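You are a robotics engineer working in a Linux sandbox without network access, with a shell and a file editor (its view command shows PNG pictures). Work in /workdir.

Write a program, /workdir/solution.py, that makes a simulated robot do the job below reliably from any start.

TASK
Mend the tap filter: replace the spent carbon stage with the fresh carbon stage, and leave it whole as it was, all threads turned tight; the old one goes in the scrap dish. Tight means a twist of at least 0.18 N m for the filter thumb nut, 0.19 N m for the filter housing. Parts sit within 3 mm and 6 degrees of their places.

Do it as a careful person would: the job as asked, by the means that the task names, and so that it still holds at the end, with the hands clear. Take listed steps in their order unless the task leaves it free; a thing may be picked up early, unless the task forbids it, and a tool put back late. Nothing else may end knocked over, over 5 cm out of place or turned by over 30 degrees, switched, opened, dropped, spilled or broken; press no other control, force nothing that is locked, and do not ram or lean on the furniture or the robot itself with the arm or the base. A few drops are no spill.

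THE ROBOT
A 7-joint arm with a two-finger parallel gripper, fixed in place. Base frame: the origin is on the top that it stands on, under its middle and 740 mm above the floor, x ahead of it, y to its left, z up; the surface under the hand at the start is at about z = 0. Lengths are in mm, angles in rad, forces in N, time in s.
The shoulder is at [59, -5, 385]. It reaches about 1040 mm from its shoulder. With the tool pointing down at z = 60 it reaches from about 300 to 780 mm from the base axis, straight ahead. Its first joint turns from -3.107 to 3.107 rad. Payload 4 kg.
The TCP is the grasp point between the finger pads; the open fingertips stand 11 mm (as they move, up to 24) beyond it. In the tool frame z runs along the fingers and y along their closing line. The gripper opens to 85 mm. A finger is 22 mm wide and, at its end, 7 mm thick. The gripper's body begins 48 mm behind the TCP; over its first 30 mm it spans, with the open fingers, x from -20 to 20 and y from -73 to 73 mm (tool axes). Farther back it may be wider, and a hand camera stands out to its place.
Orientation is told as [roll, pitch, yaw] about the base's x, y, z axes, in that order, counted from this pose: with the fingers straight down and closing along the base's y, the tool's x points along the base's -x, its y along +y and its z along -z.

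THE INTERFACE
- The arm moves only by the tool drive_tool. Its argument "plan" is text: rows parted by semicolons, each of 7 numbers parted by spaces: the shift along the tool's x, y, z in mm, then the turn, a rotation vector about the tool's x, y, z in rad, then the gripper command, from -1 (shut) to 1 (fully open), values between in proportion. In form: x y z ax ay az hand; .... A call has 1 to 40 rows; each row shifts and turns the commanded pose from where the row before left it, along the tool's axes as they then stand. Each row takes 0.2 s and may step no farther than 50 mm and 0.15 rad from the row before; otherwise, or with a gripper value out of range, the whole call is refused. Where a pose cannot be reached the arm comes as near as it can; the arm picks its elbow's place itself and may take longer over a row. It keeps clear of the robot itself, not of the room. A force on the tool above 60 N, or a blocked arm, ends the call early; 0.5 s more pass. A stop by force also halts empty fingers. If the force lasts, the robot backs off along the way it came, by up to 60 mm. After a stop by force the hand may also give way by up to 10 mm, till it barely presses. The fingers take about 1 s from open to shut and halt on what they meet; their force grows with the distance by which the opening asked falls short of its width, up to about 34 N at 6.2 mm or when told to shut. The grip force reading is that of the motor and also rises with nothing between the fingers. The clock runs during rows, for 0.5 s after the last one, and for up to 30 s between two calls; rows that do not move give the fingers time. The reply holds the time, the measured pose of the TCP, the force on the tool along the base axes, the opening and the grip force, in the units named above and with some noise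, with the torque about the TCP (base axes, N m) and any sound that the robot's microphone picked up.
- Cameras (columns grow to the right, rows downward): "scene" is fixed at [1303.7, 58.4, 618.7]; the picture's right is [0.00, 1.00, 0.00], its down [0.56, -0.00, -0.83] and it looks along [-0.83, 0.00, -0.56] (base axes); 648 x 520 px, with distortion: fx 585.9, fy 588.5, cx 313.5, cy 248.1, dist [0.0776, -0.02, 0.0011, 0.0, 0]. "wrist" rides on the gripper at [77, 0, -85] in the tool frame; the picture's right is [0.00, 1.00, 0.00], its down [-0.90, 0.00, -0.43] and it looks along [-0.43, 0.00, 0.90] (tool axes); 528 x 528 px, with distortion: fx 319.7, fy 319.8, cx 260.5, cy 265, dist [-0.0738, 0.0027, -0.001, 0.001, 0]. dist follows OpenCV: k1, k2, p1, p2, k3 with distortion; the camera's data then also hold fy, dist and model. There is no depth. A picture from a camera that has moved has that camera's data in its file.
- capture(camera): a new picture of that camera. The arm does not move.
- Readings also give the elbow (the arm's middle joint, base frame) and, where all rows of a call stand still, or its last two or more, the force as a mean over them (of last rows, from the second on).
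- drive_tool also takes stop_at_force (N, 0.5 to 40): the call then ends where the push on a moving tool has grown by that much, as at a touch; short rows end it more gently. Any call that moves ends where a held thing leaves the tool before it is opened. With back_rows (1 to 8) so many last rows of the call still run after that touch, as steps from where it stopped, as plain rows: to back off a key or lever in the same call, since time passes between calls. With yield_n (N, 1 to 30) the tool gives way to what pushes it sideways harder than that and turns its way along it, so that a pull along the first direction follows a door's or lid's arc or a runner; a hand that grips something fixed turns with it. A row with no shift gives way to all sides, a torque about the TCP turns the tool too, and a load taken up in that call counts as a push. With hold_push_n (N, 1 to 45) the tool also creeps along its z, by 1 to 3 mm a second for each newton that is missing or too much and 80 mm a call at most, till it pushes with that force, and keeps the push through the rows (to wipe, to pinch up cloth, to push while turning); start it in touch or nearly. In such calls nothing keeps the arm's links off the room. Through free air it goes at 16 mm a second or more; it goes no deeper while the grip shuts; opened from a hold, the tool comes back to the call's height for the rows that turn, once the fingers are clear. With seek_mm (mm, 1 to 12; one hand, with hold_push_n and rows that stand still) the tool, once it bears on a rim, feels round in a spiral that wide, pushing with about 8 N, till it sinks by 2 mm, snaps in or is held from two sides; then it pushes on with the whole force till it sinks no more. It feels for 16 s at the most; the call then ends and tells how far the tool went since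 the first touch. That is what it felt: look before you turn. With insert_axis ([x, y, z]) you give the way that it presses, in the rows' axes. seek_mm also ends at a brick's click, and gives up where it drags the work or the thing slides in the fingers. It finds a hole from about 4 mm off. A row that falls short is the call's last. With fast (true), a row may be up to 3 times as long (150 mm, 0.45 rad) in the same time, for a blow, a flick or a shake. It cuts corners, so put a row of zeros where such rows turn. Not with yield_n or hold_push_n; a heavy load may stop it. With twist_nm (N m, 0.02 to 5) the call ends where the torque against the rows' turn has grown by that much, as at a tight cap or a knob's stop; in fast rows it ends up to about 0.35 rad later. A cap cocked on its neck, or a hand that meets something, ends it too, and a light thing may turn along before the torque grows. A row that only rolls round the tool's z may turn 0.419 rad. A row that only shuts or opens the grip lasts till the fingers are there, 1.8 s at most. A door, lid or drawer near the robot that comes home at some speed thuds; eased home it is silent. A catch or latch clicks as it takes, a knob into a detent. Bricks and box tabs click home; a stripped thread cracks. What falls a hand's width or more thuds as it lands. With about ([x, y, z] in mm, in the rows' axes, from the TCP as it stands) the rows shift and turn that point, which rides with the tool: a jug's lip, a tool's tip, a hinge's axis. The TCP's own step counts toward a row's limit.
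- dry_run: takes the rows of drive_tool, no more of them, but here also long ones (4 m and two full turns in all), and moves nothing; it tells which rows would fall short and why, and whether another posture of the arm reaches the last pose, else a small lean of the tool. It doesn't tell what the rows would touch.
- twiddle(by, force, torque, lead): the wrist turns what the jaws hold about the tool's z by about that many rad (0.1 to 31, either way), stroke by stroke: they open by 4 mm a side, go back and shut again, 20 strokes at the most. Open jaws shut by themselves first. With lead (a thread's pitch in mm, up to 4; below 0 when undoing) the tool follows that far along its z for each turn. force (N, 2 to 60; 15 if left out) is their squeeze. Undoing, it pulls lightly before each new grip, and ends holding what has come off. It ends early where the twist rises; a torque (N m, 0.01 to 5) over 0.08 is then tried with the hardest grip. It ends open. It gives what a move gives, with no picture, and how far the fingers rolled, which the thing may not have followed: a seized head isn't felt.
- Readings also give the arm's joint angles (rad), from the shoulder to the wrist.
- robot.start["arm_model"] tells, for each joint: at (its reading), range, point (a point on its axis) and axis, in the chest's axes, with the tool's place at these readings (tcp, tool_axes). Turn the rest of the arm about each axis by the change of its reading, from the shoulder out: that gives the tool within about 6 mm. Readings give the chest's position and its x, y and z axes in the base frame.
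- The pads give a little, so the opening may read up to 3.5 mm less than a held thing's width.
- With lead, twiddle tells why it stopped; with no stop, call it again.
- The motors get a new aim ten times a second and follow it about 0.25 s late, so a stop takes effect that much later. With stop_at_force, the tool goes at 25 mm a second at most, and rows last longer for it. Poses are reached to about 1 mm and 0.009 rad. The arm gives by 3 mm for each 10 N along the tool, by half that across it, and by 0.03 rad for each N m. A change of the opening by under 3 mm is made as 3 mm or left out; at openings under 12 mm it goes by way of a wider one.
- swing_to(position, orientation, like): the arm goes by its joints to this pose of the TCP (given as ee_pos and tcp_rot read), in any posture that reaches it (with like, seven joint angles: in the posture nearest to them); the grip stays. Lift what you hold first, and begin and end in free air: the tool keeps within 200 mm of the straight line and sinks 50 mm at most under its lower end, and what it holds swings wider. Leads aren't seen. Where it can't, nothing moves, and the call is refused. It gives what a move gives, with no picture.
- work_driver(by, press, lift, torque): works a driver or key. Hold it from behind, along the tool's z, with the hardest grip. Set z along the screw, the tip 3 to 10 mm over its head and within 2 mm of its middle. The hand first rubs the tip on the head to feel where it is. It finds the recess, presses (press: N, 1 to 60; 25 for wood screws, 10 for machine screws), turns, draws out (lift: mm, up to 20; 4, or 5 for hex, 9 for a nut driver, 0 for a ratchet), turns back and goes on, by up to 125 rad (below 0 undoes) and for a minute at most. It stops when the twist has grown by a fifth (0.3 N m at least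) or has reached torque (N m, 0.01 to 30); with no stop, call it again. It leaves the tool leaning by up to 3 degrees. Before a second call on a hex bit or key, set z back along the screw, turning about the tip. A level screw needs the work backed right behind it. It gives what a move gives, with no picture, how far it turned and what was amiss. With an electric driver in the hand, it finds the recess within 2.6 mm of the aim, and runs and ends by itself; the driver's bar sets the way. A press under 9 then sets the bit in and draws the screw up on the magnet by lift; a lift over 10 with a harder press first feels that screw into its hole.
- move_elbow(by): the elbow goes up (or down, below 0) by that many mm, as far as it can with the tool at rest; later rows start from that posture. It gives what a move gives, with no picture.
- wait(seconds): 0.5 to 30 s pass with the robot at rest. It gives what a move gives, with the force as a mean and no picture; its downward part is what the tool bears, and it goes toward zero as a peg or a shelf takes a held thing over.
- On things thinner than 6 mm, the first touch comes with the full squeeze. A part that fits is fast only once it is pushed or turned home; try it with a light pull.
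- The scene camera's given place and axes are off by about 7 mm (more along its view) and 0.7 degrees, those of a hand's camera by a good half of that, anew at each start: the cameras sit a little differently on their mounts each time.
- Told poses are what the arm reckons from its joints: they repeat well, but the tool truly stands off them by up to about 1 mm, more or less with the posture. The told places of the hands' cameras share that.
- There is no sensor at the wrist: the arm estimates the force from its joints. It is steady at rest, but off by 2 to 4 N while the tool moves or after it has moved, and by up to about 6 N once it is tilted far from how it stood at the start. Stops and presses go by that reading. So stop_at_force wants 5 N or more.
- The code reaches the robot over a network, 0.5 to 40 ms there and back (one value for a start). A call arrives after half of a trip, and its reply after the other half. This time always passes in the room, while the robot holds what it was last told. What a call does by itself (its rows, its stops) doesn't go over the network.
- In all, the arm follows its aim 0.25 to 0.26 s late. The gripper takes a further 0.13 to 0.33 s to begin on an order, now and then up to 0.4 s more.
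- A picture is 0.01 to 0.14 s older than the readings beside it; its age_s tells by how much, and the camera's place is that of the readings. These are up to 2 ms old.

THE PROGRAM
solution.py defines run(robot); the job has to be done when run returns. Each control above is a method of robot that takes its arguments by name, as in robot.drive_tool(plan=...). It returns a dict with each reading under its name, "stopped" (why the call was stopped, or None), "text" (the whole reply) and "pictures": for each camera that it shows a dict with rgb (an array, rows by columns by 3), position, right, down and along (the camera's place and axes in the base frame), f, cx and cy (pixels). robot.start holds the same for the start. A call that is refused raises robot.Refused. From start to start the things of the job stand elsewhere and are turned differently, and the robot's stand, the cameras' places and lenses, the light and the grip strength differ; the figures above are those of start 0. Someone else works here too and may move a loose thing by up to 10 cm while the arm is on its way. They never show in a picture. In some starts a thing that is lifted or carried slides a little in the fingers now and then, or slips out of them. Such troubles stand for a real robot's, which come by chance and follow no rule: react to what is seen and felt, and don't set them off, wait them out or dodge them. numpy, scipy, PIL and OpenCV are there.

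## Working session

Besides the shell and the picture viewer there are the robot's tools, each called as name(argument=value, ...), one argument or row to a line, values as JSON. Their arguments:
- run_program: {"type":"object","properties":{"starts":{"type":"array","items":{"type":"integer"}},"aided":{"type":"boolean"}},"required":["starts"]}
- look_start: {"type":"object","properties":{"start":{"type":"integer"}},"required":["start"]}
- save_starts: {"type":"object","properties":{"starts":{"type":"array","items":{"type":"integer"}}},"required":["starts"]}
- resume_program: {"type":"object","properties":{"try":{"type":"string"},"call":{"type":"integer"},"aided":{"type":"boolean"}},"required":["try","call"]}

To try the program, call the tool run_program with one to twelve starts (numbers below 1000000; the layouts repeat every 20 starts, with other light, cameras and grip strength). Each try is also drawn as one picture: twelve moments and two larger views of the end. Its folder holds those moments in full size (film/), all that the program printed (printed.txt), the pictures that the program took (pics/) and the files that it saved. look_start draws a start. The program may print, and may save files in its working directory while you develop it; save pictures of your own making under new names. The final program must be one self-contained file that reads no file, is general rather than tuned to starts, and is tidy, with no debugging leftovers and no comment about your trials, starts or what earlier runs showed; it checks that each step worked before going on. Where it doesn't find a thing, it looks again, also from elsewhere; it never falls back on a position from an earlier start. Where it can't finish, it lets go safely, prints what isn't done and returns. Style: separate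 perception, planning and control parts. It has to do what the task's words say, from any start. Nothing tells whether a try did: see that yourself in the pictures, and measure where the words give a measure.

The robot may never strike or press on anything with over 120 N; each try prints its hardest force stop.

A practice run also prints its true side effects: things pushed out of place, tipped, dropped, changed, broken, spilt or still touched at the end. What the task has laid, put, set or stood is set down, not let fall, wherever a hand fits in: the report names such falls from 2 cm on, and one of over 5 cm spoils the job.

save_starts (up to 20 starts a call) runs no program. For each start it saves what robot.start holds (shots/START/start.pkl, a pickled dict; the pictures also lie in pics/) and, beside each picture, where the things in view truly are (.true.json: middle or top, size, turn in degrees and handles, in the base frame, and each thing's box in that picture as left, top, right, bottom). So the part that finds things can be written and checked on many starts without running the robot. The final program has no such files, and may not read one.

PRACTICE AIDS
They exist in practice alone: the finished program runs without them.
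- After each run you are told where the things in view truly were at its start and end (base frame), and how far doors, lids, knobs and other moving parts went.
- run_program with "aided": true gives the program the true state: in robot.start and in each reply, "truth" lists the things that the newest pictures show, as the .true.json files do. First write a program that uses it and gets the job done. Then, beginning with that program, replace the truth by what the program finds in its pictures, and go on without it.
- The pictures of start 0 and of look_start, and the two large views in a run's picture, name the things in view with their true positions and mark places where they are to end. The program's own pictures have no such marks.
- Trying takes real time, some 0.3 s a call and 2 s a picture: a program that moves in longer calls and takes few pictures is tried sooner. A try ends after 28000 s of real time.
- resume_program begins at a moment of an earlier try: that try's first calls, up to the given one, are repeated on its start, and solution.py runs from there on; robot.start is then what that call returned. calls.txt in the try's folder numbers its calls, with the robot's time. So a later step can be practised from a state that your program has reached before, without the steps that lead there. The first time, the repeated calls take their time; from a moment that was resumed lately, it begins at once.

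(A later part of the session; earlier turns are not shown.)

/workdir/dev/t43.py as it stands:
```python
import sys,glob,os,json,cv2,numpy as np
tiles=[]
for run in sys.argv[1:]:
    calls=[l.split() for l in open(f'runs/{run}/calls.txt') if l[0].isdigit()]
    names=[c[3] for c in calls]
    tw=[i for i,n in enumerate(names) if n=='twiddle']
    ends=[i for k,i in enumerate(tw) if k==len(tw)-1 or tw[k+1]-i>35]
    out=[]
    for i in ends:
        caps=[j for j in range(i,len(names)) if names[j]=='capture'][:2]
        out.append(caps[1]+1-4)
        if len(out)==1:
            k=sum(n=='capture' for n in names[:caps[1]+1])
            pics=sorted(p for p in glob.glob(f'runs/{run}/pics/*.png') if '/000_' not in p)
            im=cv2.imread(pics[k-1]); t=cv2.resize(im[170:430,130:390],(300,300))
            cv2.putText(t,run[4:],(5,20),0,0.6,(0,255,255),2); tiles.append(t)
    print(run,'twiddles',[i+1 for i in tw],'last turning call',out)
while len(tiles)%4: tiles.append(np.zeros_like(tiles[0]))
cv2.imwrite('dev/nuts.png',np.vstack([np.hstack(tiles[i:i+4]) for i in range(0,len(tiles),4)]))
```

run_program(
  starts=[760,761,762,763,764,765,766,767,768,769,770,771],
  aided=false,
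)

```text
start 760: the program ran to its end; ended at 856 s after 488 calls; force stops 0; side effects: none; picture: runs/055_start760/film.png
truly, at the start (base frame, mm): filter foot middle [514.0, 173.0, 62.0], turned -48.0 degrees; mineral stage middle [495.0, 160.0, 36.0], turned -48.0 degrees; fresh carbon stage middle [672.0, -2.0, 12.0], turned -101.0 degrees; sediment stage middle [495.0, 160.0, 84.0], turned -48.0 degrees; filter thumb nut middle [495.0, 160.0, 103.0], turned -48.0 degrees; filter housing middle [495.0, 160.0, 83.0], turned -48.0 degrees; spent carbon stage middle [495.0, 160.0, 60.0], turned -48.0 degrees; filter scrap top [758.0, 174.0, 5.0], turned -36.0 degrees
truly, at the end (base frame, mm): filter foot middle [514.0, 173.0, 62.0], turned -48.0 degrees; mineral stage middle [495.0, 160.0, 36.0], turned -48.0 degrees; fresh carbon stage middle [494.0, 160.0, 60.0], turned 154.0 degrees; sediment stage middle [495.0, 160.0, 84.0], turned -48.0 degrees; filter thumb nut middle [495.0, 160.0, 103.0], turned -118.0 degrees; filter housing middle [495.0, 160.0, 83.0], turned -5.0 degrees; spent carbon stage middle [756.0, 175.0, 17.0], turned -48.0 degrees; filter scrap top [758.0, 174.0, 5.0], turned -36.0 degrees; leaflet middle [577.0, 444.0, 133.0], turned 9.0 degrees; scrap dish middle [758.0, 174.0, 13.0], turned -36.0 degrees
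Thumb nut: tight at 0.36 N m.
Housing: tight at 0.47 N m.
The filter is mended.

start 761: the program ran to its end; ended at 890 s after 534 calls; force stops 0; side effects: none; picture: runs/055_start761/film.png
truly, at the start (base frame, mm): filter foot middle [424.0, 214.0, 62.0], turned 66.0 degrees; mineral stage middle [443.0, 201.0, 36.0], turned 66.0 degrees; fresh carbon stage middle [589.0, 288.0, 12.0], turned 10.0 degrees; sediment stage middle [443.0, 201.0, 84.0], turned 66.0 degrees; filter thumb nut middle [443.0, 201.0, 103.0], turned 66.0 degrees; filter housing middle [443.0, 201.0, 83.0], turned 66.0 degrees; spent carbon stage middle [443.0, 201.0, 60.0], turned 66.0 degrees; filter scrap top [642.0, 446.0, 5.0], turned 40.0 degrees
truly, at the end (base frame, mm): filter foot middle [424.0, 213.0, 62.0], turned 67.0 degrees; mineral stage middle [444.0, 201.0, 36.0], turned 67.0 degrees; fresh carbon stage middle [444.0, 201.0, 60.0], turned -48.0 degrees; sediment stage middle [444.0, 201.0, 84.0], turned 52.0 degrees; filter thumb nut middle [444.0, 201.0, 103.0], turned -153.0 degrees; filter housing middle [444.0, 201.0, 83.0], turned 110.0 degrees; spent carbon stage middle [641.0, 447.0, 17.0], turned 54.0 degrees; filter scrap top [642.0, 446.0, 5.0], turned 40.0 degrees; leaflet middle [346.0, 561.0, 133.0], turned 27.0 degrees; scrap dish middle [642.0, 446.0, 13.0], turned 40.0 degrees
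Thumb nut: tight at 0.59 N m.
Housing: tight at 0.48 N m.
The filter is mended.

start 762: the program ran to its end; ended at 834 s after 472 calls; force stops 0; side effects: none; picture: runs/055_start762/film.png
truly, at the start (base frame, mm): filter foot middle [407.0, 295.0, 62.0], turned 4.0 degrees; mineral stage middle [405.0, 273.0, 36.0], turned 4.0 degrees; fresh carbon stage middle [473.0, 443.0, 12.0], turned -124.0 degrees; sediment stage middle [405.0, 273.0, 84.0], turned 4.0 degrees; filter thumb nut middle [405.0, 273.0, 103.0], turned 4.0 degrees; filter housing middle [405.0, 273.0, 83.0], turned 4.0 degrees; spent carbon stage middle [405.0, 273.0, 60.0], turned 4.0 degrees; filter scrap top [654.0, 443.0, 5.0], turned 19.0 degrees
truly, at the end (base frame, mm): filter foot middle [407.0, 295.0, 62.0], turned 4.0 degrees; mineral stage middle [404.0, 273.0, 36.0], turned 4.0 degrees; fresh carbon stage middle [405.0, 272.0, 60.0], turned 115.0 degrees; sediment stage middle [405.0, 272.0, 84.0], turned 65.0 degrees; filter thumb nut middle [405.0, 272.0, 103.0], turned 140.0 degrees; filter housing middle [405.0, 272.0, 83.0], turned 63.0 degrees; spent carbon stage middle [656.0, 443.0, 17.0], turned 35.0 degrees; filter scrap top [654.0, 443.0, 5.0], turned 19.0 degrees; scrap dish middle [654.0, 443.0, 13.0], turned 19.0 degrees; leaflet middle [324.0, 640.0, 133.0], turned 64.0 degrees
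Thumb nut: tight at 0.39 N m.
Housing: tight at 0.52 N m.
The filter is mended.

start 763: the program ran to its end; ended at 842 s after 489 calls; force stops 0; side effects: none; picture: runs/055_start763/film.png
truly, at the start (base frame, mm): filter foot middle [439.0, -152.0, 62.0], turned 164.0 degrees; mineral stage middle [448.0, -132.0, 36.0], turned 164.0 degrees; fresh carbon stage middle [551.0, 7.0, 12.0], turned -152.0 degrees; sediment stage middle [448.0, -132.0, 84.0], turned 164.0 degrees; filter thumb nut middle [448.0, -132.0, 103.0], turned 164.0 degrees; filter housing middle [448.0, -132.0, 83.0], turned 164.0 degrees; spent carbon stage middle [448.0, -132.0, 60.0], turned 164.0 degrees; filter scrap top [364.0, 96.0, 5.0], turned 139.0 degrees; leaflet middle [313.0, -360.0, 133.0], turned 136.0 degrees
truly, at the end (base frame, mm): filter foot middle [438.0, -153.0, 62.0], turned 166.0 degrees; mineral stage middle [447.0, -132.0, 36.0], turned 166.0 degrees; fresh carbon stage middle [448.0, -132.0, 60.0], turned -61.0 degrees; sediment stage middle [448.0, -131.0, 84.0], turned -164.0 degrees; filter thumb nut middle [448.0, -132.0, 103.0], turned -64.0 degrees; filter housing middle [448.0, -132.0, 83.0], turned -152.0 degrees; spent carbon stage middle [364.0, 95.0, 17.0], turned 165.0 degrees; filter scrap top [364.0, 96.0, 5.0], turned 139.0 degrees; leaflet middle [313.0, -360.0, 133.0], turned 136.0 degrees; scrap dish middle [364.0, 96.0, 13.0], turned 139.0 degrees
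Thumb nut: tight at 0.39 N m.
Housing: tight at 0.45 N m.
The filter is mended.

start 764: the program ran to its end; ended at 862 s after 497 calls; force stops 0; side effects: none; picture: runs/055_start764/film.png
truly, at the start (base frame, mm): filter foot middle [540.0, -206.0, 62.0], turned 96.0 degrees; mineral stage middle [563.0, -207.0, 36.0], turned 96.0 degrees; fresh carbon stage middle [340.0, -131.0, 12.0], turned -115.0 degrees; sediment stage middle [563.0, -207.0, 84.0], turned 96.0 degrees; filter housing middle [563.0, -207.0, 83.0], turned 96.0 degrees; spent carbon stage middle [563.0, -207.0, 60.0], turned 96.0 degrees; filter scrap top [376.0, 24.0, 5.0], turned 99.0 degrees; scrap dish middle [376.0, 24.0, 13.0], turned 99.0 degrees; leaflet middle [243.0, -328.0, 133.0], turned 143.0 degrees
truly, at the end (base frame, mm): filter foot middle [540.0, -206.0, 62.0], turned 96.0 degrees; mineral stage middle [563.0, -207.0, 36.0], turned 96.0 degrees; fresh carbon stage middle [564.0, -207.0, 60.0], turned -40.0 degrees; sediment stage middle [564.0, -206.0, 84.0], turned 95.0 degrees; filter housing middle [563.0, -207.0, 83.0], turned 125.0 degrees; spent carbon stage middle [376.0, 24.0, 17.0], turned 126.0 degrees; filter scrap top [376.0, 24.0, 5.0], turned 99.0 degrees; leaflet middle [243.0, -328.0, 133.0], turned 143.0 degrees; scrap dish middle [376.0, 24.0, 13.0], turned 99.0 degrees
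Thumb nut: tight at 0.38 N m.
Housing: tight at 0.61 N m.
The filter is mended.

start 765: the program ran to its end; ended at 859 s after 494 calls; force stops 0; side effects: none; picture: runs/055_start765/film.png
truly, at the start (base frame, mm): filter foot middle [416.0, 183.0, 62.0], turned -175.0 degrees; mineral stage middle [417.0, 205.0, 36.0], turned -175.0 degrees; fresh carbon stage middle [268.0, 337.0, 12.0], turned 63.0 degrees; sediment stage middle [417.0, 205.0, 84.0], turned -175.0 degrees; filter housing middle [417.0, 205.0, 83.0], turned -175.0 degrees; spent carbon stage middle [417.0, 205.0, 60.0], turned -175.0 degrees; filter scrap top [189.0, 194.0, 5.0], turned -180.0 degrees; leaflet middle [381.0, -86.0, 133.0], turned -168.0 degrees; scrap dish middle [189.0, 194.0, 13.0], turned -180.0 degrees
truly, at the end (base frame, mm): filter foot middle [415.0, 183.0, 62.0], turned -178.0 degrees; mineral stage middle [418.0, 205.0, 36.0], turned -178.0 degrees; fresh carbon stage middle [418.0, 206.0, 60.0], turned 70.0 degrees; sediment stage middle [418.0, 205.0, 84.0], turned -134.0 degrees; filter housing middle [418.0, 205.0, 83.0], turned -117.0 degrees; spent carbon stage middle [192.0, 192.0, 17.0], turned 169.0 degrees; filter scrap top [189.0, 194.0, 5.0], turned -180.0 degrees; leaflet middle [381.0, -86.0, 133.0], turned -168.0 degrees; scrap dish middle [189.0, 194.0, 13.0], turned -180.0 degrees
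Thumb nut: tight at 0.45 N m.
Housing: tight at 0.60 N m.
The filter is mended.

start 766: the program ran to its end; ended at 861 s after 494 calls; force stops 0; side effects: none; picture: runs/055_start766/film.png
truly, at the start (base frame, mm): filter foot middle [496.0, 72.0, 62.0], turned 104.0 degrees; mineral stage middle [519.0, 74.0, 36.0], turned 104.0 degrees; fresh carbon stage middle [667.0, 234.0, 12.0], turned -37.0 degrees; sediment stage middle [519.0, 74.0, 84.0], turned 104.0 degrees; filter housing middle [519.0, 74.0, 83.0], turned 104.0 degrees; spent carbon stage middle [519.0, 74.0, 60.0], turned 104.0 degrees; filter scrap top [704.0, 406.0, 5.0], turned 25.0 degrees; leaflet middle [361.0, 345.0, 133.0], turned 48.0 degrees
truly, at the end (base frame, mm): filter foot middle [496.0, 73.0, 62.0], turned 103.0 degrees; mineral stage middle [519.0, 75.0, 36.0], turned 103.0 degrees; fresh carbon stage middle [519.0, 75.0, 60.0], turned -68.0 degrees; sediment stage middle [520.0, 74.0, 84.0], turned 104.0 degrees; filter housing middle [519.0, 74.0, 83.0], turned 133.0 degrees; spent carbon stage middle [702.0, 404.0, 17.0], turned 179.0 degrees; filter scrap top [704.0, 406.0, 5.0], turned 25.0 degrees; leaflet middle [361.0, 345.0, 133.0], turned 48.0 degrees
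Thumb nut: tight at 0.34 N m.
Housing: tight at 0.58 N m.
The filter is mended.

start 767: the program ran to its end; ended at 894 s after 514 calls; force stops 0; side effects: none; picture: runs/055_start767/film.png
truly, at the start (base frame, mm): filter foot middle [624.0, -163.0, 62.0], turned 150.0 degrees; mineral stage middle [639.0, -145.0, 36.0], turned 150.0 degrees; fresh carbon stage middle [372.0, -364.0, 12.0], turned 68.0 degrees; sediment stage middle [639.0, -145.0, 84.0], turned 150.0 degrees; filter thumb nut middle [639.0, -145.0, 103.0], turned 150.0 degrees; filter housing middle [639.0, -145.0, 83.0], turned 150.0 degrees; spent carbon stage middle [639.0, -145.0, 60.0], turned 150.0 degrees; filter scrap top [328.0, -212.0, 5.0], turned -25.0 degrees
truly, at the end (base frame, mm): filter foot middle [625.0, -163.0, 62.0], turned 150.0 degrees; mineral stage middle [640.0, -145.0, 36.0], turned 150.0 degrees; fresh carbon stage middle [640.0, -145.0, 60.0], turned -173.0 degrees; sediment stage middle [639.0, -145.0, 84.0], turned -180.0 degrees; filter housing middle [639.0, -145.0, 83.0], turned -151.0 degrees; spent carbon stage middle [328.0, -212.0, 17.0], turned 135.0 degrees; filter scrap top [328.0, -212.0, 5.0], turned -25.0 degrees; scrap dish middle [328.0, -212.0, 13.0], turned -25.0 degrees
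Thumb nut: tight at 0.35 N m.
Housing: tight at 0.43 N m.
The filter is mended.

start 768: the program ran to its end; ended at 941 s after 533 calls; force stops 0; side effects: none; picture: runs/055_start768/film.png
truly, at the start (base frame, mm): filter foot middle [667.0, -272.0, 62.0], turned 63.0 degrees; mineral stage middle [686.0, -286.0, 36.0], turned 63.0 degrees; fresh carbon stage middle [505.0, -161.0, 12.0], turned -39.0 degrees; sediment stage middle [686.0, -286.0, 84.0], turned 63.0 degrees; filter thumb nut middle [686.0, -286.0, 103.0], turned 63.0 degrees; filter housing middle [686.0, -286.0, 83.0], turned 63.0 degrees; spent carbon stage middle [686.0, -286.0, 60.0], turned 63.0 degrees; filter scrap top [495.0, -17.0, 5.0], turned -145.0 degrees; scrap dish middle [495.0, -17.0, 13.0], turned -145.0 degrees
truly, at the end (base frame, mm): filter foot middle [669.0, -272.0, 62.0], turned 62.0 degrees; mineral stage middle [687.0, -286.0, 36.0], turned 62.0 degrees; fresh carbon stage middle [688.0, -286.0, 60.0], turned 20.0 degrees; sediment stage middle [688.0, -286.0, 84.0], turned 73.0 degrees; filter thumb nut middle [687.0, -286.0, 103.0], turned 143.0 degrees; filter housing middle [687.0, -286.0, 83.0], turned -173.0 degrees; spent carbon stage middle [496.0, -16.0, 17.0], turned 64.0 degrees; filter scrap top [495.0, -17.0, 5.0], turned -145.0 degrees
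Thumb nut: tight at 0.44 N m.
Housing: tight at 0.60 N m.
The filter is mended.

start 769: the program ran to its end; ended at 858 s after 504 calls; force stops 0; side effects: none; picture: runs/055_start769/film.png
truly, at the start (base frame, mm): filter foot middle [605.0, -190.0, 62.0], turned 141.0 degrees; mineral stage middle [622.0, -175.0, 36.0], turned 141.0 degrees; fresh carbon stage middle [401.0, -236.0, 12.0], turned -51.0 degrees; sediment stage middle [622.0, -175.0, 84.0], turned 141.0 degrees; filter thumb nut middle [622.0, -175.0, 103.0], turned 141.0 degrees; filter housing middle [622.0, -175.0, 83.0], turned 141.0 degrees; spent carbon stage middle [622.0, -175.0, 60.0], turned 141.0 degrees; filter scrap top [345.0, -121.0, 5.0], turned 144.0 degrees; leaflet middle [289.0, -442.0, 133.0], turned 117.0 degrees; scrap dish middle [345.0, -121.0, 13.0], turned 144.0 degrees
truly, at the end (base frame, mm): filter foot middle [606.0, -190.0, 62.0], turned 143.0 degrees; mineral stage middle [623.0, -175.0, 36.0], turned 143.0 degrees; fresh carbon stage middle [622.0, -175.0, 60.0], turned 54.0 degrees; sediment stage middle [622.0, -174.0, 84.0], turned 158.0 degrees; filter thumb nut middle [622.0, -175.0, 103.0], turned -94.0 degrees; filter housing middle [622.0, -175.0, 83.0], turned -175.0 degrees; spent carbon stage middle [344.0, -120.0, 17.0], turned 173.0 degrees; filter scrap top [345.0, -121.0, 5.0], turned 144.0 degrees; scrap dish middle [345.0, -121.0, 13.0], turned 144.0 degrees
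Thumb nut: tight at 0.55 N m.
Housing: tight at 0.64 N m.
The filter is mended.

start 770: the program ran to its end; ended at 852 s after 496 calls; force stops 0; side effects: none; picture: runs/055_start770/film.png
truly, at the start (base frame, mm): filter foot middle [386.0, 299.0, 62.0], turned 60.0 degrees; mineral stage middle [404.0, 284.0, 36.0], turned 60.0 degrees; fresh carbon stage middle [459.0, 447.0, 12.0], turned 91.0 degrees; sediment stage middle [404.0, 284.0, 84.0], turned 60.0 degrees; filter housing middle [404.0, 284.0, 83.0], turned 60.0 degrees; spent carbon stage middle [404.0, 284.0, 60.0], turned 60.0 degrees; filter scrap top [606.0, 580.0, 5.0], turned 82.0 degrees; leaflet middle [209.0, 621.0, 133.0], turned 38.0 degrees; scrap dish middle [606.0, 580.0, 13.0], turned 82.0 degrees
truly, at the end (base frame, mm): filter foot middle [386.0, 291.0, 62.0], turned 63.0 degrees; mineral stage middle [405.0, 278.0, 36.0], turned 63.0 degrees; fresh carbon stage middle [406.0, 278.0, 60.0], turned -14.0 degrees; sediment stage middle [406.0, 277.0, 84.0], turned 34.0 degrees; filter housing middle [405.0, 278.0, 83.0], turned 106.0 degrees; spent carbon stage middle [608.0, 581.0, 17.0], turned 85.0 degrees; filter scrap top [606.0, 580.0, 5.0], turned 82.0 degrees
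Thumb nut: tight at 0.49 N m.
Housing: tight at 0.45 N m.
The filter is mended.

start 771: the program ran to its end; ended at 883 s after 522 calls; force stops 0; side effects: none; picture: runs/055_start771/film.png
truly, at the start (base frame, mm): filter foot middle [634.0, -238.0, 62.0], turned -179.0 degrees; mineral stage middle [638.0, -215.0, 36.0], turned -179.0 degrees; fresh carbon stage middle [464.0, -102.0, 12.0], turned -108.0 degrees; sediment stage middle [638.0, -215.0, 84.0], turned -179.0 degrees; filter thumb nut middle [638.0, -215.0, 103.0], turned -179.0 degrees; filter housing middle [638.0, -215.0, 83.0], turned -179.0 degrees; spent carbon stage middle [638.0, -215.0, 60.0], turned -179.0 degrees; filter scrap top [345.0, -36.0, 5.0], turned 104.0 degrees; leaflet middle [355.0, -411.0, 133.0], turned 145.0 degrees
truly, at the end (base frame, mm): filter foot middle [636.0, -239.0, 62.0], turned -178.0 degrees; mineral stage middle [639.0, -216.0, 36.0], turned -178.0 degrees; fresh carbon stage middle [639.0, -216.0, 60.0], turned -3.0 degrees; sediment stage middle [639.0, -217.0, 84.0], turned -43.0 degrees; filter thumb nut middle [639.0, -216.0, 103.0], turned -48.0 degrees; filter housing middle [639.0, -216.0, 83.0], turned -131.0 degrees; spent carbon stage middle [344.0, -36.0, 17.0], turned 137.0 degrees; filter scrap top [345.0, -36.0, 5.0], turned 104.0 degrees; leaflet middle [355.0, -411.0, 133.0], turned 145.0 degrees
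Thumb nut: tight at 0.39 N m.
Housing: tight at 0.41 N m.
The filter is mended.
```

```bash
cd /workdir; for d in runs/055_*; do cmp solution.py $d/solution.py || echo DIFF $d; done; ls runs/055_start767; python3 dev/t43.py $(cd runs; ls -d 055_*) | tail -3
```

```text
calls.txt
film
film.png
pics
printed.txt
solution.py
055_start769 twiddles [393, 402, 481] last turning call [421, 499]
055_start770 twiddles [394, 403, 474] last turning call [421, 491]
055_start771 twiddles [397, 406, 498] last turning call [424, 517]
```

View /workdir/runs/055_start767/film.png

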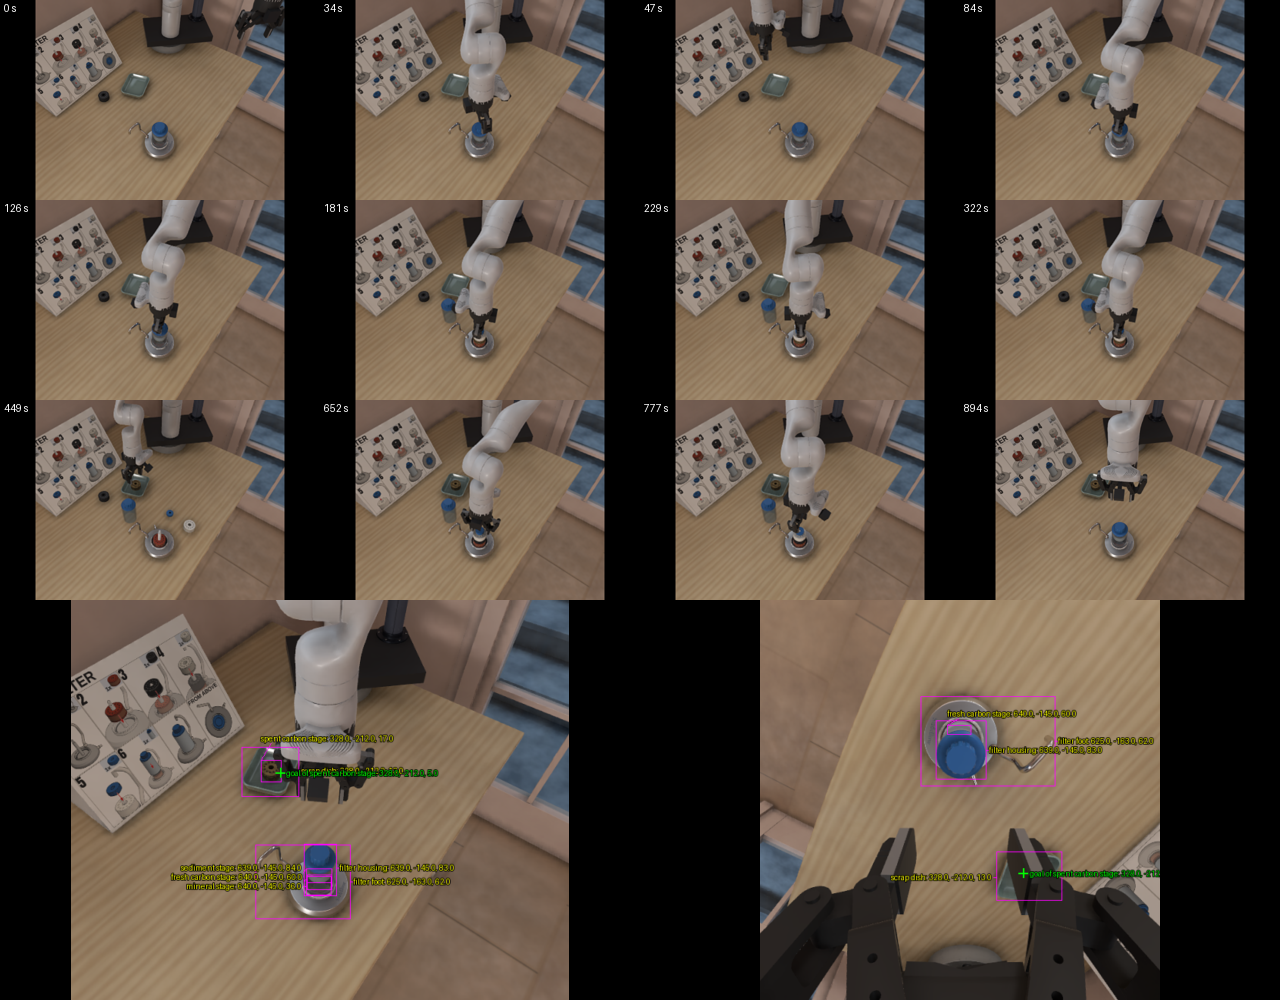

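View /workdir/dev/nuts.png

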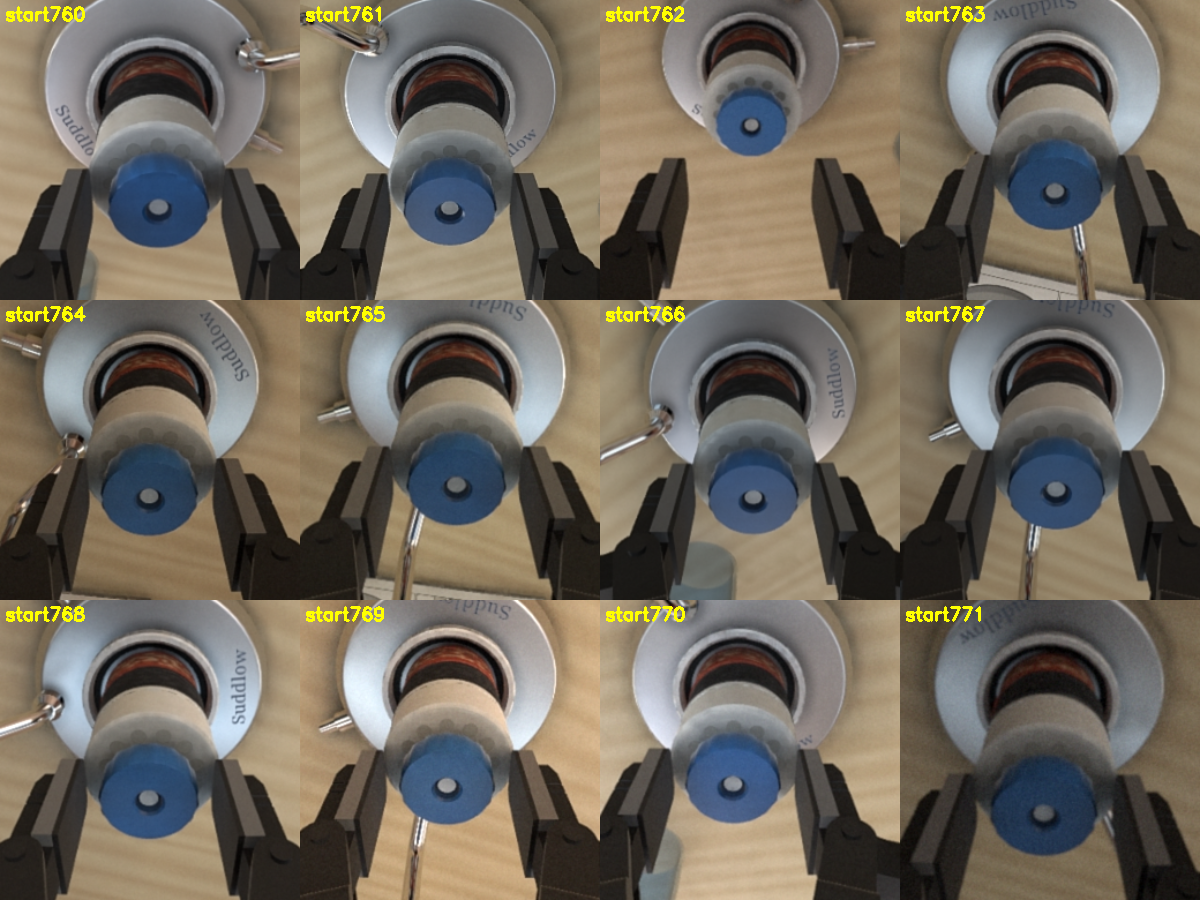

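```bash
cd /workdir; cp solution.py dev/final_055.py; for d in runs/055_*; do echo "$d: $(tr '\n' '|' < $d/printed.txt) left-tool: $(grep -c -i 'left the tool' $d/calls.txt) thud: $(grep -c -i 'thud' $d/calls.txt)"; done; tail -25 runs/055_start770/calls.txt | cut -c1-170
```

```text
runs/055_start760: Thumb nut: tight at 0.36 N m.|Housing: tight at 0.47 N m.|The filter is mended.| left-tool: 0 thud: 0
runs/055_start761: Thumb nut: tight at 0.59 N m.|Housing: tight at 0.48 N m.|The filter is mended.| left-tool: 0 thud: 0
runs/055_start762: Thumb nut: tight at 0.39 N m.|Housing: tight at 0.52 N m.|The filter is mended.| left-tool: 0 thud: 0
runs/055_start763: Thumb nut: tight at 0.39 N m.|Housing: tight at 0.45 N m.|The filter is mended.| left-tool: 0 thud: 0
runs/055_start764: Thumb nut: tight at 0.38 N m.|Housing: tight at 0.61 N m.|The filter is mended.| left-tool: 0 thud: 0
runs/055_start765: Thumb nut: tight at 0.45 N m.|Housing: tight at 0.60 N m.|The filter is mended.| left-tool: 0 thud: 0
runs/055_start766: Thumb nut: tight at 0.34 N m.|Housing: tight at 0.58 N m.|The filter is mended.| left-tool: 0 thud: 0
runs/055_start767: Thumb nut: tight at 0.35 N m.|Housing: tight at 0.43 N m.|The filter is mended.| left-tool: 0 thud: 0
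runs/055_start768: Thumb nut: tight at 0.44 N m.|Housing: tight at 0.60 N m.|The filter is mended.| left-tool: 0 thud: 0
runs/055_start769: Thumb nut: tight at 0.55 N m.|Housing: tight at 0.64 N m.|The filter is mended.| left-tool: 0 thud: 0
runs/055_start770: Thumb nut: tight at 0.49 N m.|Housing: tight at 0.45 N m.|The filter is mended.| left-tool: 0 thud: 0
runs/055_start771: Thumb nut: tight at 0.39 N m.|Housing: tight at 0.41 N m.|The filter is mended.| left-tool: 0 thud: 0
472 784.0 s drive_tool
473 785.0 s wait
474 829.0 s twiddle
475 829.9 s drive_tool
476 831.1 s drive_tool
477 833.6 s drive_tool
478 834.6 s wait
479 834.6 s capture
480 835.4 s drive_tool
481 837.2 s drive_tool
482 838.2 s wait
483 839.1 s drive_tool
484 840.0 s drive_tool
485 840.7 s drive_tool
486 841.4 s drive_tool
487 842.1 s drive_tool
488 842.8 s drive_tool
489 843.5 s drive_tool
490 845.2 s drive_tool
491 846.0 s drive_tool
492 846.6 s drive_tool
493 848.1 s drive_tool
494 849.2 s wait
495 849.2 s capture
496 852.4 s drive_tool
```

```bash
cd /workdir; sed -n 1470,1779p solution.py; python3 -m pyflakes solution.py 2>&1 | head
```

```text
        """If the fingers find no way to the part, move the one next to it elsewhere."""
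        neighbour = self.bench.neighbour(part) if part in self.bench.poses else None
        if neighbour is not None and plan_grip(self.bench, part, 0.0) is None:
            self.pick(neighbour)
            self.put_aside()
            self.scout.search(part, self.bench.poses[part].origin)

    def pick(self, part):
        """Grip the part end-on and free it. One that can't be gripped so is first stood up elsewhere."""
        for _ in range(4):
            self.take(part)
            upright = self.bench.poses[part].tilt < 0.1
            if self.bench.on_rod(part):
                if part.thread is not None:
                    self.unscrew()
                self.lift_off_rod()
            del self.bench.poses[part]
            if upright and self.hold.axis[2] < -0.995:
                return
            self.put_aside()
        raise Mishap("it does not come to stand upright")

    def hover_over(self, part):
        """Bring the open fingers over the part as it is seen now. Returns the pose in which to shut them."""
        for _ in range(5):
            expected = self.bench.poses[part]
            on_rod = self.bench.on_rod(part)
            threaded = part.thread is not None and expected.tilt < 0.1
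            plan = plan_grip(self.bench, part, threaded * (-self.SWEEP if on_rod else self.SWEEP))
            if plan is None:
                self.scout.search(part, expected.origin)
                continue
            goal, self.grip = plan
            hover = max(self.HOVER, (160 if on_rod else part.highest(expected) + 45) - goal.origin[2]) * UP
            self.arm.set_fingers(self.grip.opening)
            self.scout.travel(brought_in_reach(goal.shifted(hover)))
            if not self.scout.track(part, self.eyes.from_hand()):
                self.scout.search(part, self.bench.poses[part].origin)
            elif apart(self.bench.poses[part].origin, expected.origin) < 10:
                goal = self.bench.poses[part].carry(expected.relate(goal))
                self.arm.move(goal.shifted(self.HOVER * UP))
                return goal
        raise Mishap("the fingers find no way to it")

    def take(self, part):
        if part not in self.bench.poses:
            self.scout.search(part, self.arm.aim.origin)
        goal = self.hover_over(part)
        if self.arm.descend(goal, 5.0, 9.0):
            raise Mishap("the hand met something on its way down")
        if self.bench.poses[part].tilt < 0.1 and self.scout.has_moved(part, self.eyes.from_hand()):
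            raise Mishap("it has been moved")
        self.held = part
        self.shut_fingers()

    def shut_fingers(self):
        """Grip the resting part and see how it then sits in the hand."""
        self.arm.set_fingers(0)
        if not self.is_holding():
            raise Mishap("the fingers missed it")
        part, pose, view = self.held, self.bench.poses[self.held], self.eyes.from_hand()
        fit = fit_standing(view, part, pose, self.bench.bodies(without=part), (6, 4, 2.5, 1.5, 1.5))
        self.hold = view.tool.relate(fit.pose if fit.support > 0.4 else pose)

    def lift_off_rod(self):
        bottom = self.arm.aim.carry(self.hold).origin[2]
        self.arm.move(brought_in_reach(self.arm.aim.shifted((OVER_ROD - bottom) * UP)), step=10)

    def check_hold(self):
        """See whether the part has moved in the fingers, and set the hold right. Returns the view."""
        view = self.eyes.from_hand()
        fit = fit_held(view, self.held, self.hold)
        if fit.support > 0.6:
            self.hold = fit.pose
        return view

    def tool_for(self, pose):
        """The tool's pose that gives the held part this one."""
        return pose.carry(self.hold.inverse())

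    def carry_over(self, pose, height):
        """Carry the part to that height over the pose and look at it. Returns the view."""
        self.scout.travel(brought_in_reach(self.tool_for(pose.shifted(height * UP))), self.held, self.hold)
        return self.check_hold()

    # Threads

    def regrip(self, roll):
        """Open, roll the wrist round the rod's axis and shut again on the part as it is seen."""
        part = self.held
        self.arm.set_fingers(self.grip.release_gap)
        self.arm.screw(roll - roll_of(self.arm.aim))
        if not self.scout.track(part, self.eyes.from_hand()):
            raise Mishap("it is not seen on its thread")
        self.hold = Frame((self.grip.height + self.grip.depth) * UP, POINTING_DOWN)
        self.arm.move(tool_pose(self.bench.poses[part].origin + self.hold.origin, roll))
        self.arm.set_fingers(0)
        if not self.is_holding():
            raise Mishap("the fingers missed it")

    def note_pose(self):
        """Record the gripped part as being on the rod, at the height at which the hand has it."""
        height = self.arm.tool.carry(self.hold).origin[2]
        self.bench.poses[self.held] = Frame.along(at_height(self.bench.foot.origin, height))

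    def is_seated(self, part):
        return self.bench.on_rod(part) and abs(self.bench.poses[part].origin[2] - part.seat) < 2

    def unscrew(self):
        """Loosen under a push, which steadies the foot; undo under a pull, without which the thread won't let go."""
        thread, turned = self.held.thread, 0.0
        if self.is_seated(self.held):
            self.arm.strain(-self.LIGHT)
            self.arm.screw(0.9, thread.rise(0.9), 0.07)
        while turned < 1.3 * thread.turn + 4:
            before = roll_of(self.arm.aim)
            if not self.arm.strain(self.LIGHT):
                return
            self.arm.screw(self.SWEEP - before, thread.rise(self.SWEEP - before), twist_nm=0.35)
            turned += max(roll_of(self.arm.aim) - before, 0.5)
            if not self.arm.strain(self.FIRM):
                return
            self.note_pose()
            self.regrip(-self.SWEEP)
        raise Mishap("it does not come off its thread")

    def thread_takes(self):
        """Turn the part on by one stroke under a light push. True if it then withstands a pull."""
        part, angle = self.held, roll_of(self.arm.aim) + self.SWEEP
        self.note_pose()
        self.arm.strain(-self.LIGHT)
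        self.arm.screw(-angle, -part.thread.rise(angle), 0.14, about=self.arm.aim.carry(self.hold))
        self.note_pose()
        if self.arm.strain(self.FIRM):
            return True
        del self.bench.poses[part]
        return False

    def tighten(self, part):
        """Screw the part home, till it has stood an ample twist or twice a tight one."""
        if self.held is None:
            self.take(part)
        self.regrip(self.SWEEP)
        twists = [0.0]
        for _ in range(12):
            if twists[-1] < self.SNUG and not self.wind_down(part):
                continue
            twists.append(self.turn_firmly())
            second, highest = sorted(twists)[-2:]
            if highest > self.AMPLE or second > self.TIGHT:
                print(f"{part.name.capitalize()}: tight at {highest:.2f} N m.")
                return self.leave_seated()
            self.regrip(roll_of(self.arm.aim) if twists[-1] >= self.SNUG else self.SWEEP)
        raise Mishap("it does not turn tight")

    def wind_down(self, part):
        """Screw the part in and grip it anew. True if it resisted and is seen down."""
        angle, stopped = self.arm.wind(part.thread.pitch)
        height = max(self.bench.poses[part].origin[2] - part.thread.rise(angle), part.seat)
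        self.bench.poses[part] = Frame.along(at_height(self.bench.foot.origin, height))
        self.regrip(self.SWEEP)
        return stopped and self.is_seated(part)

    def turn_firmly(self):
        """Push, turn on a little and open. Returns the twist, counted from the reading's zero before and after."""
        level = self.arm.aim.origin[2]
        self.arm.strain(-self.FIRM)
        before, twists = self.arm.twist, []
        for _ in range(5):
            self.arm.screw(-0.05)
            twists.append(self.arm.twist)
        self.arm.set_fingers(self.grip.release_gap)
        zero = (before + self.arm.twist) / 2
        self.arm.rise_to(level)
        return np.mean(twists) - zero

    # Putting down

    def lower_onto(self, pose, slack, beyond=6):
        """Lower the held part to the pose and that far beyond. True if it comes to rest less than slack above it."""
        goal = self.tool_for(pose)
        near = goal.shifted(12 * UP)
        touched = self.arm.aim.origin[2] > near.origin[2] and self.arm.descend(near, 4.0, 7.0)
        touched = touched or self.arm.feel(goal.shifted(-beyond * UP), 2.0)
        if slack <= self.arm.tool.origin[2] - goal.origin[2] < 20:
            self.check_hold()
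        above = self.arm.tool.carry(self.hold).origin[2] - pose.origin[2]
        return above < slack and (touched or above > -3)

    def release(self, pose):
        """Open, rise and see that the part rests where it was put."""
        part = self.held
        self.bench.poses[part] = settled(part, pose)
        self.arm.set_fingers(self.grip.release_gap)
        self.held = None
        self.arm.rise_to(max(self.arm.aim.origin[2] + self.HOVER, part.highest(pose) + 45), step=12)
        return self.scout.track(part, self.eyes.from_hand())

    def put_aside(self):
        """Set the held part down on the bare table."""
        part = self.held
        for pose in ways_to_put_aside(self.bench, part, self.hold, self.grip.release_gap, roll_of(self.arm.aim)):
            self.carry_over(pose, CARRYING_LEVEL)
            self.arm.move(self.tool_for(pose.shifted(30 * UP)), step=12)
            if self.lower_onto(pose, 12, 25):
                if not self.release(pose):
                    self.scout.search(part, pose.origin)
                return
        raise Mishap("there is no free place to set it down")

    def put_in_dish(self):
        part, dish = self.held, self.bench.dish
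        plan = plan_into_dish(self.bench, part, self.hold, self.grip.release_gap, roll_of(self.arm.aim))
        if plan is None:
            raise Mishap("the hand finds no way into the dish")
        _, pose = plan
        view = self.carry_over(pose, 95)
        if not shows_dish(view, dish, [(part.shape, view.tool.carry(self.hold))]):
            self.put_aside()
            self.scout.search_dish(dish.origin)
            raise Mishap("the dish has been moved")
        self.arm.move(self.tool_for(pose.shifted(40 * UP)), step=15)
        if not self.lower_onto(pose, 10, 15):
            raise Mishap("it met something above the dish's floor")
        if not self.release(pose):
            self.scout.search_dish(dish.origin)
            self.scout.search(part, pose.origin)
        if not self.bench.is_in_dish(self.bench.poses[part]):
            raise Mishap("it is not seen in the dish")

    def hover_over_rod(self, rest):
        """Hold the part over the rod's tip and measure both. Returns the part's pose at the height of rest."""
        part, planned = self.held, self.bench.foot.origin
        roll = self.SWEEP if part.thread else roll_of(self.arm.aim)
        plan = plan_set_down(self.bench, part, self.hold, at_height(planned, rest), self.grip.release_gap, roll)
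        if plan is None:
            raise Mishap("the hand finds no way to the rod")
        _, pose = plan
        view = self.carry_over(pose, OVER_ROD - rest)
        if view.tool.carry(self.hold).tilt > 0.06:
            raise Mishap("it has twisted in the fingers")
        if not self.scout.track_foot(view, [(part.shape, view.tool.carry(self.hold))]):
            self.put_aside()
            self.scout.search_foot()
            raise Mishap("the filter has been moved")
        return pose.shifted(self.bench.foot.origin - planned)

    def slide_down_rod(self, pose, slack):
        """Lower the part to the pose. Where it catches, the rod's chamfers are given time to guide it."""
        goal = self.tool_for(pose)
        self.arm.move(Frame(at_height(goal.origin, self.arm.aim.origin[2]), goal.axes))
        caught_at = math.inf
        while not self.lower_onto(pose, slack):
            reached = self.arm.tool.carry(self.hold).origin
            if not pose.origin[2] < reached[2] < caught_at - 0.4:
                return False
            caught_at = reached[2]
            pose = Frame(at_height(reached, pose.origin[2]), pose.axes)
        return True

    def put_on_rod(self, is_on=lambda: True):
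        """Slide the held part down the rod, as far as it goes without turning."""
        part, thread = self.held, self.held.thread
        rest = part.seat + (thread.rise(thread.turn) if thread else 0)
        for offset in (np.zeros(3), np.zeros(3), *circle(1.3, 0, 5), *circle(2.5, 0, 7)):
            pose = self.hover_over_rod(rest).shifted(offset)
            if self.slide_down_rod(pose, 2.3 if part is NUT else 4) and is_on():
                return
            self.lift_off_rod()
        raise Mishap("it does not go onto the rod")

    def stack(self):
        self.put_on_rod()
        self.leave_seated()

    def start_thread(self):
        self.put_on_rod(self.thread_takes)

    def leave_seated(self):
        part = self.held
        if not self.release(self.bench.seated(part)) or not self.is_seated(part):
            raise Mishap("it is not seen in its place")


# ----------------------------------------------------------------------------
# The job
# ----------------------------------------------------------------------------

def run(robot):
    worker = Worker(robot)
    steps = [("find the filter, the fresh stage and the dish", worker.survey),
             ("take off the housing", partial(worker.bring, HOUSING, worker.put_aside)),
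             ("take off the thumb nut", partial(worker.bring, NUT, worker.put_aside)),
             ("take off the sediment stage", partial(worker.bring, SEDIMENT, worker.put_aside)),
             ("put the spent stage in the dish", partial(worker.bring, SPENT, worker.put_in_dish)),
             ("put the fresh stage in", partial(worker.bring, FRESH, worker.stack)),
             ("put the sediment stage back", partial(worker.bring, SEDIMENT, worker.stack)),
             ("screw the thumb nut tight", partial(worker.screw_on, NUT)),
             ("screw the housing tight", partial(worker.screw_on, HOUSING)),
             ("take the hand away", worker.withdraw)]
    for done, (_, step) in enumerate(steps):
        try:
            step()
        except Exception as trouble:
            print(f"Stopped: {trouble}.")
            print("Not done: " + "; ".join(name for name, _ in steps[done:]) + ".")
            with suppress(Exception):
                worker.let_go()
            return
    print("The filter is mended.")
python3.13: No module named pyflakes
```

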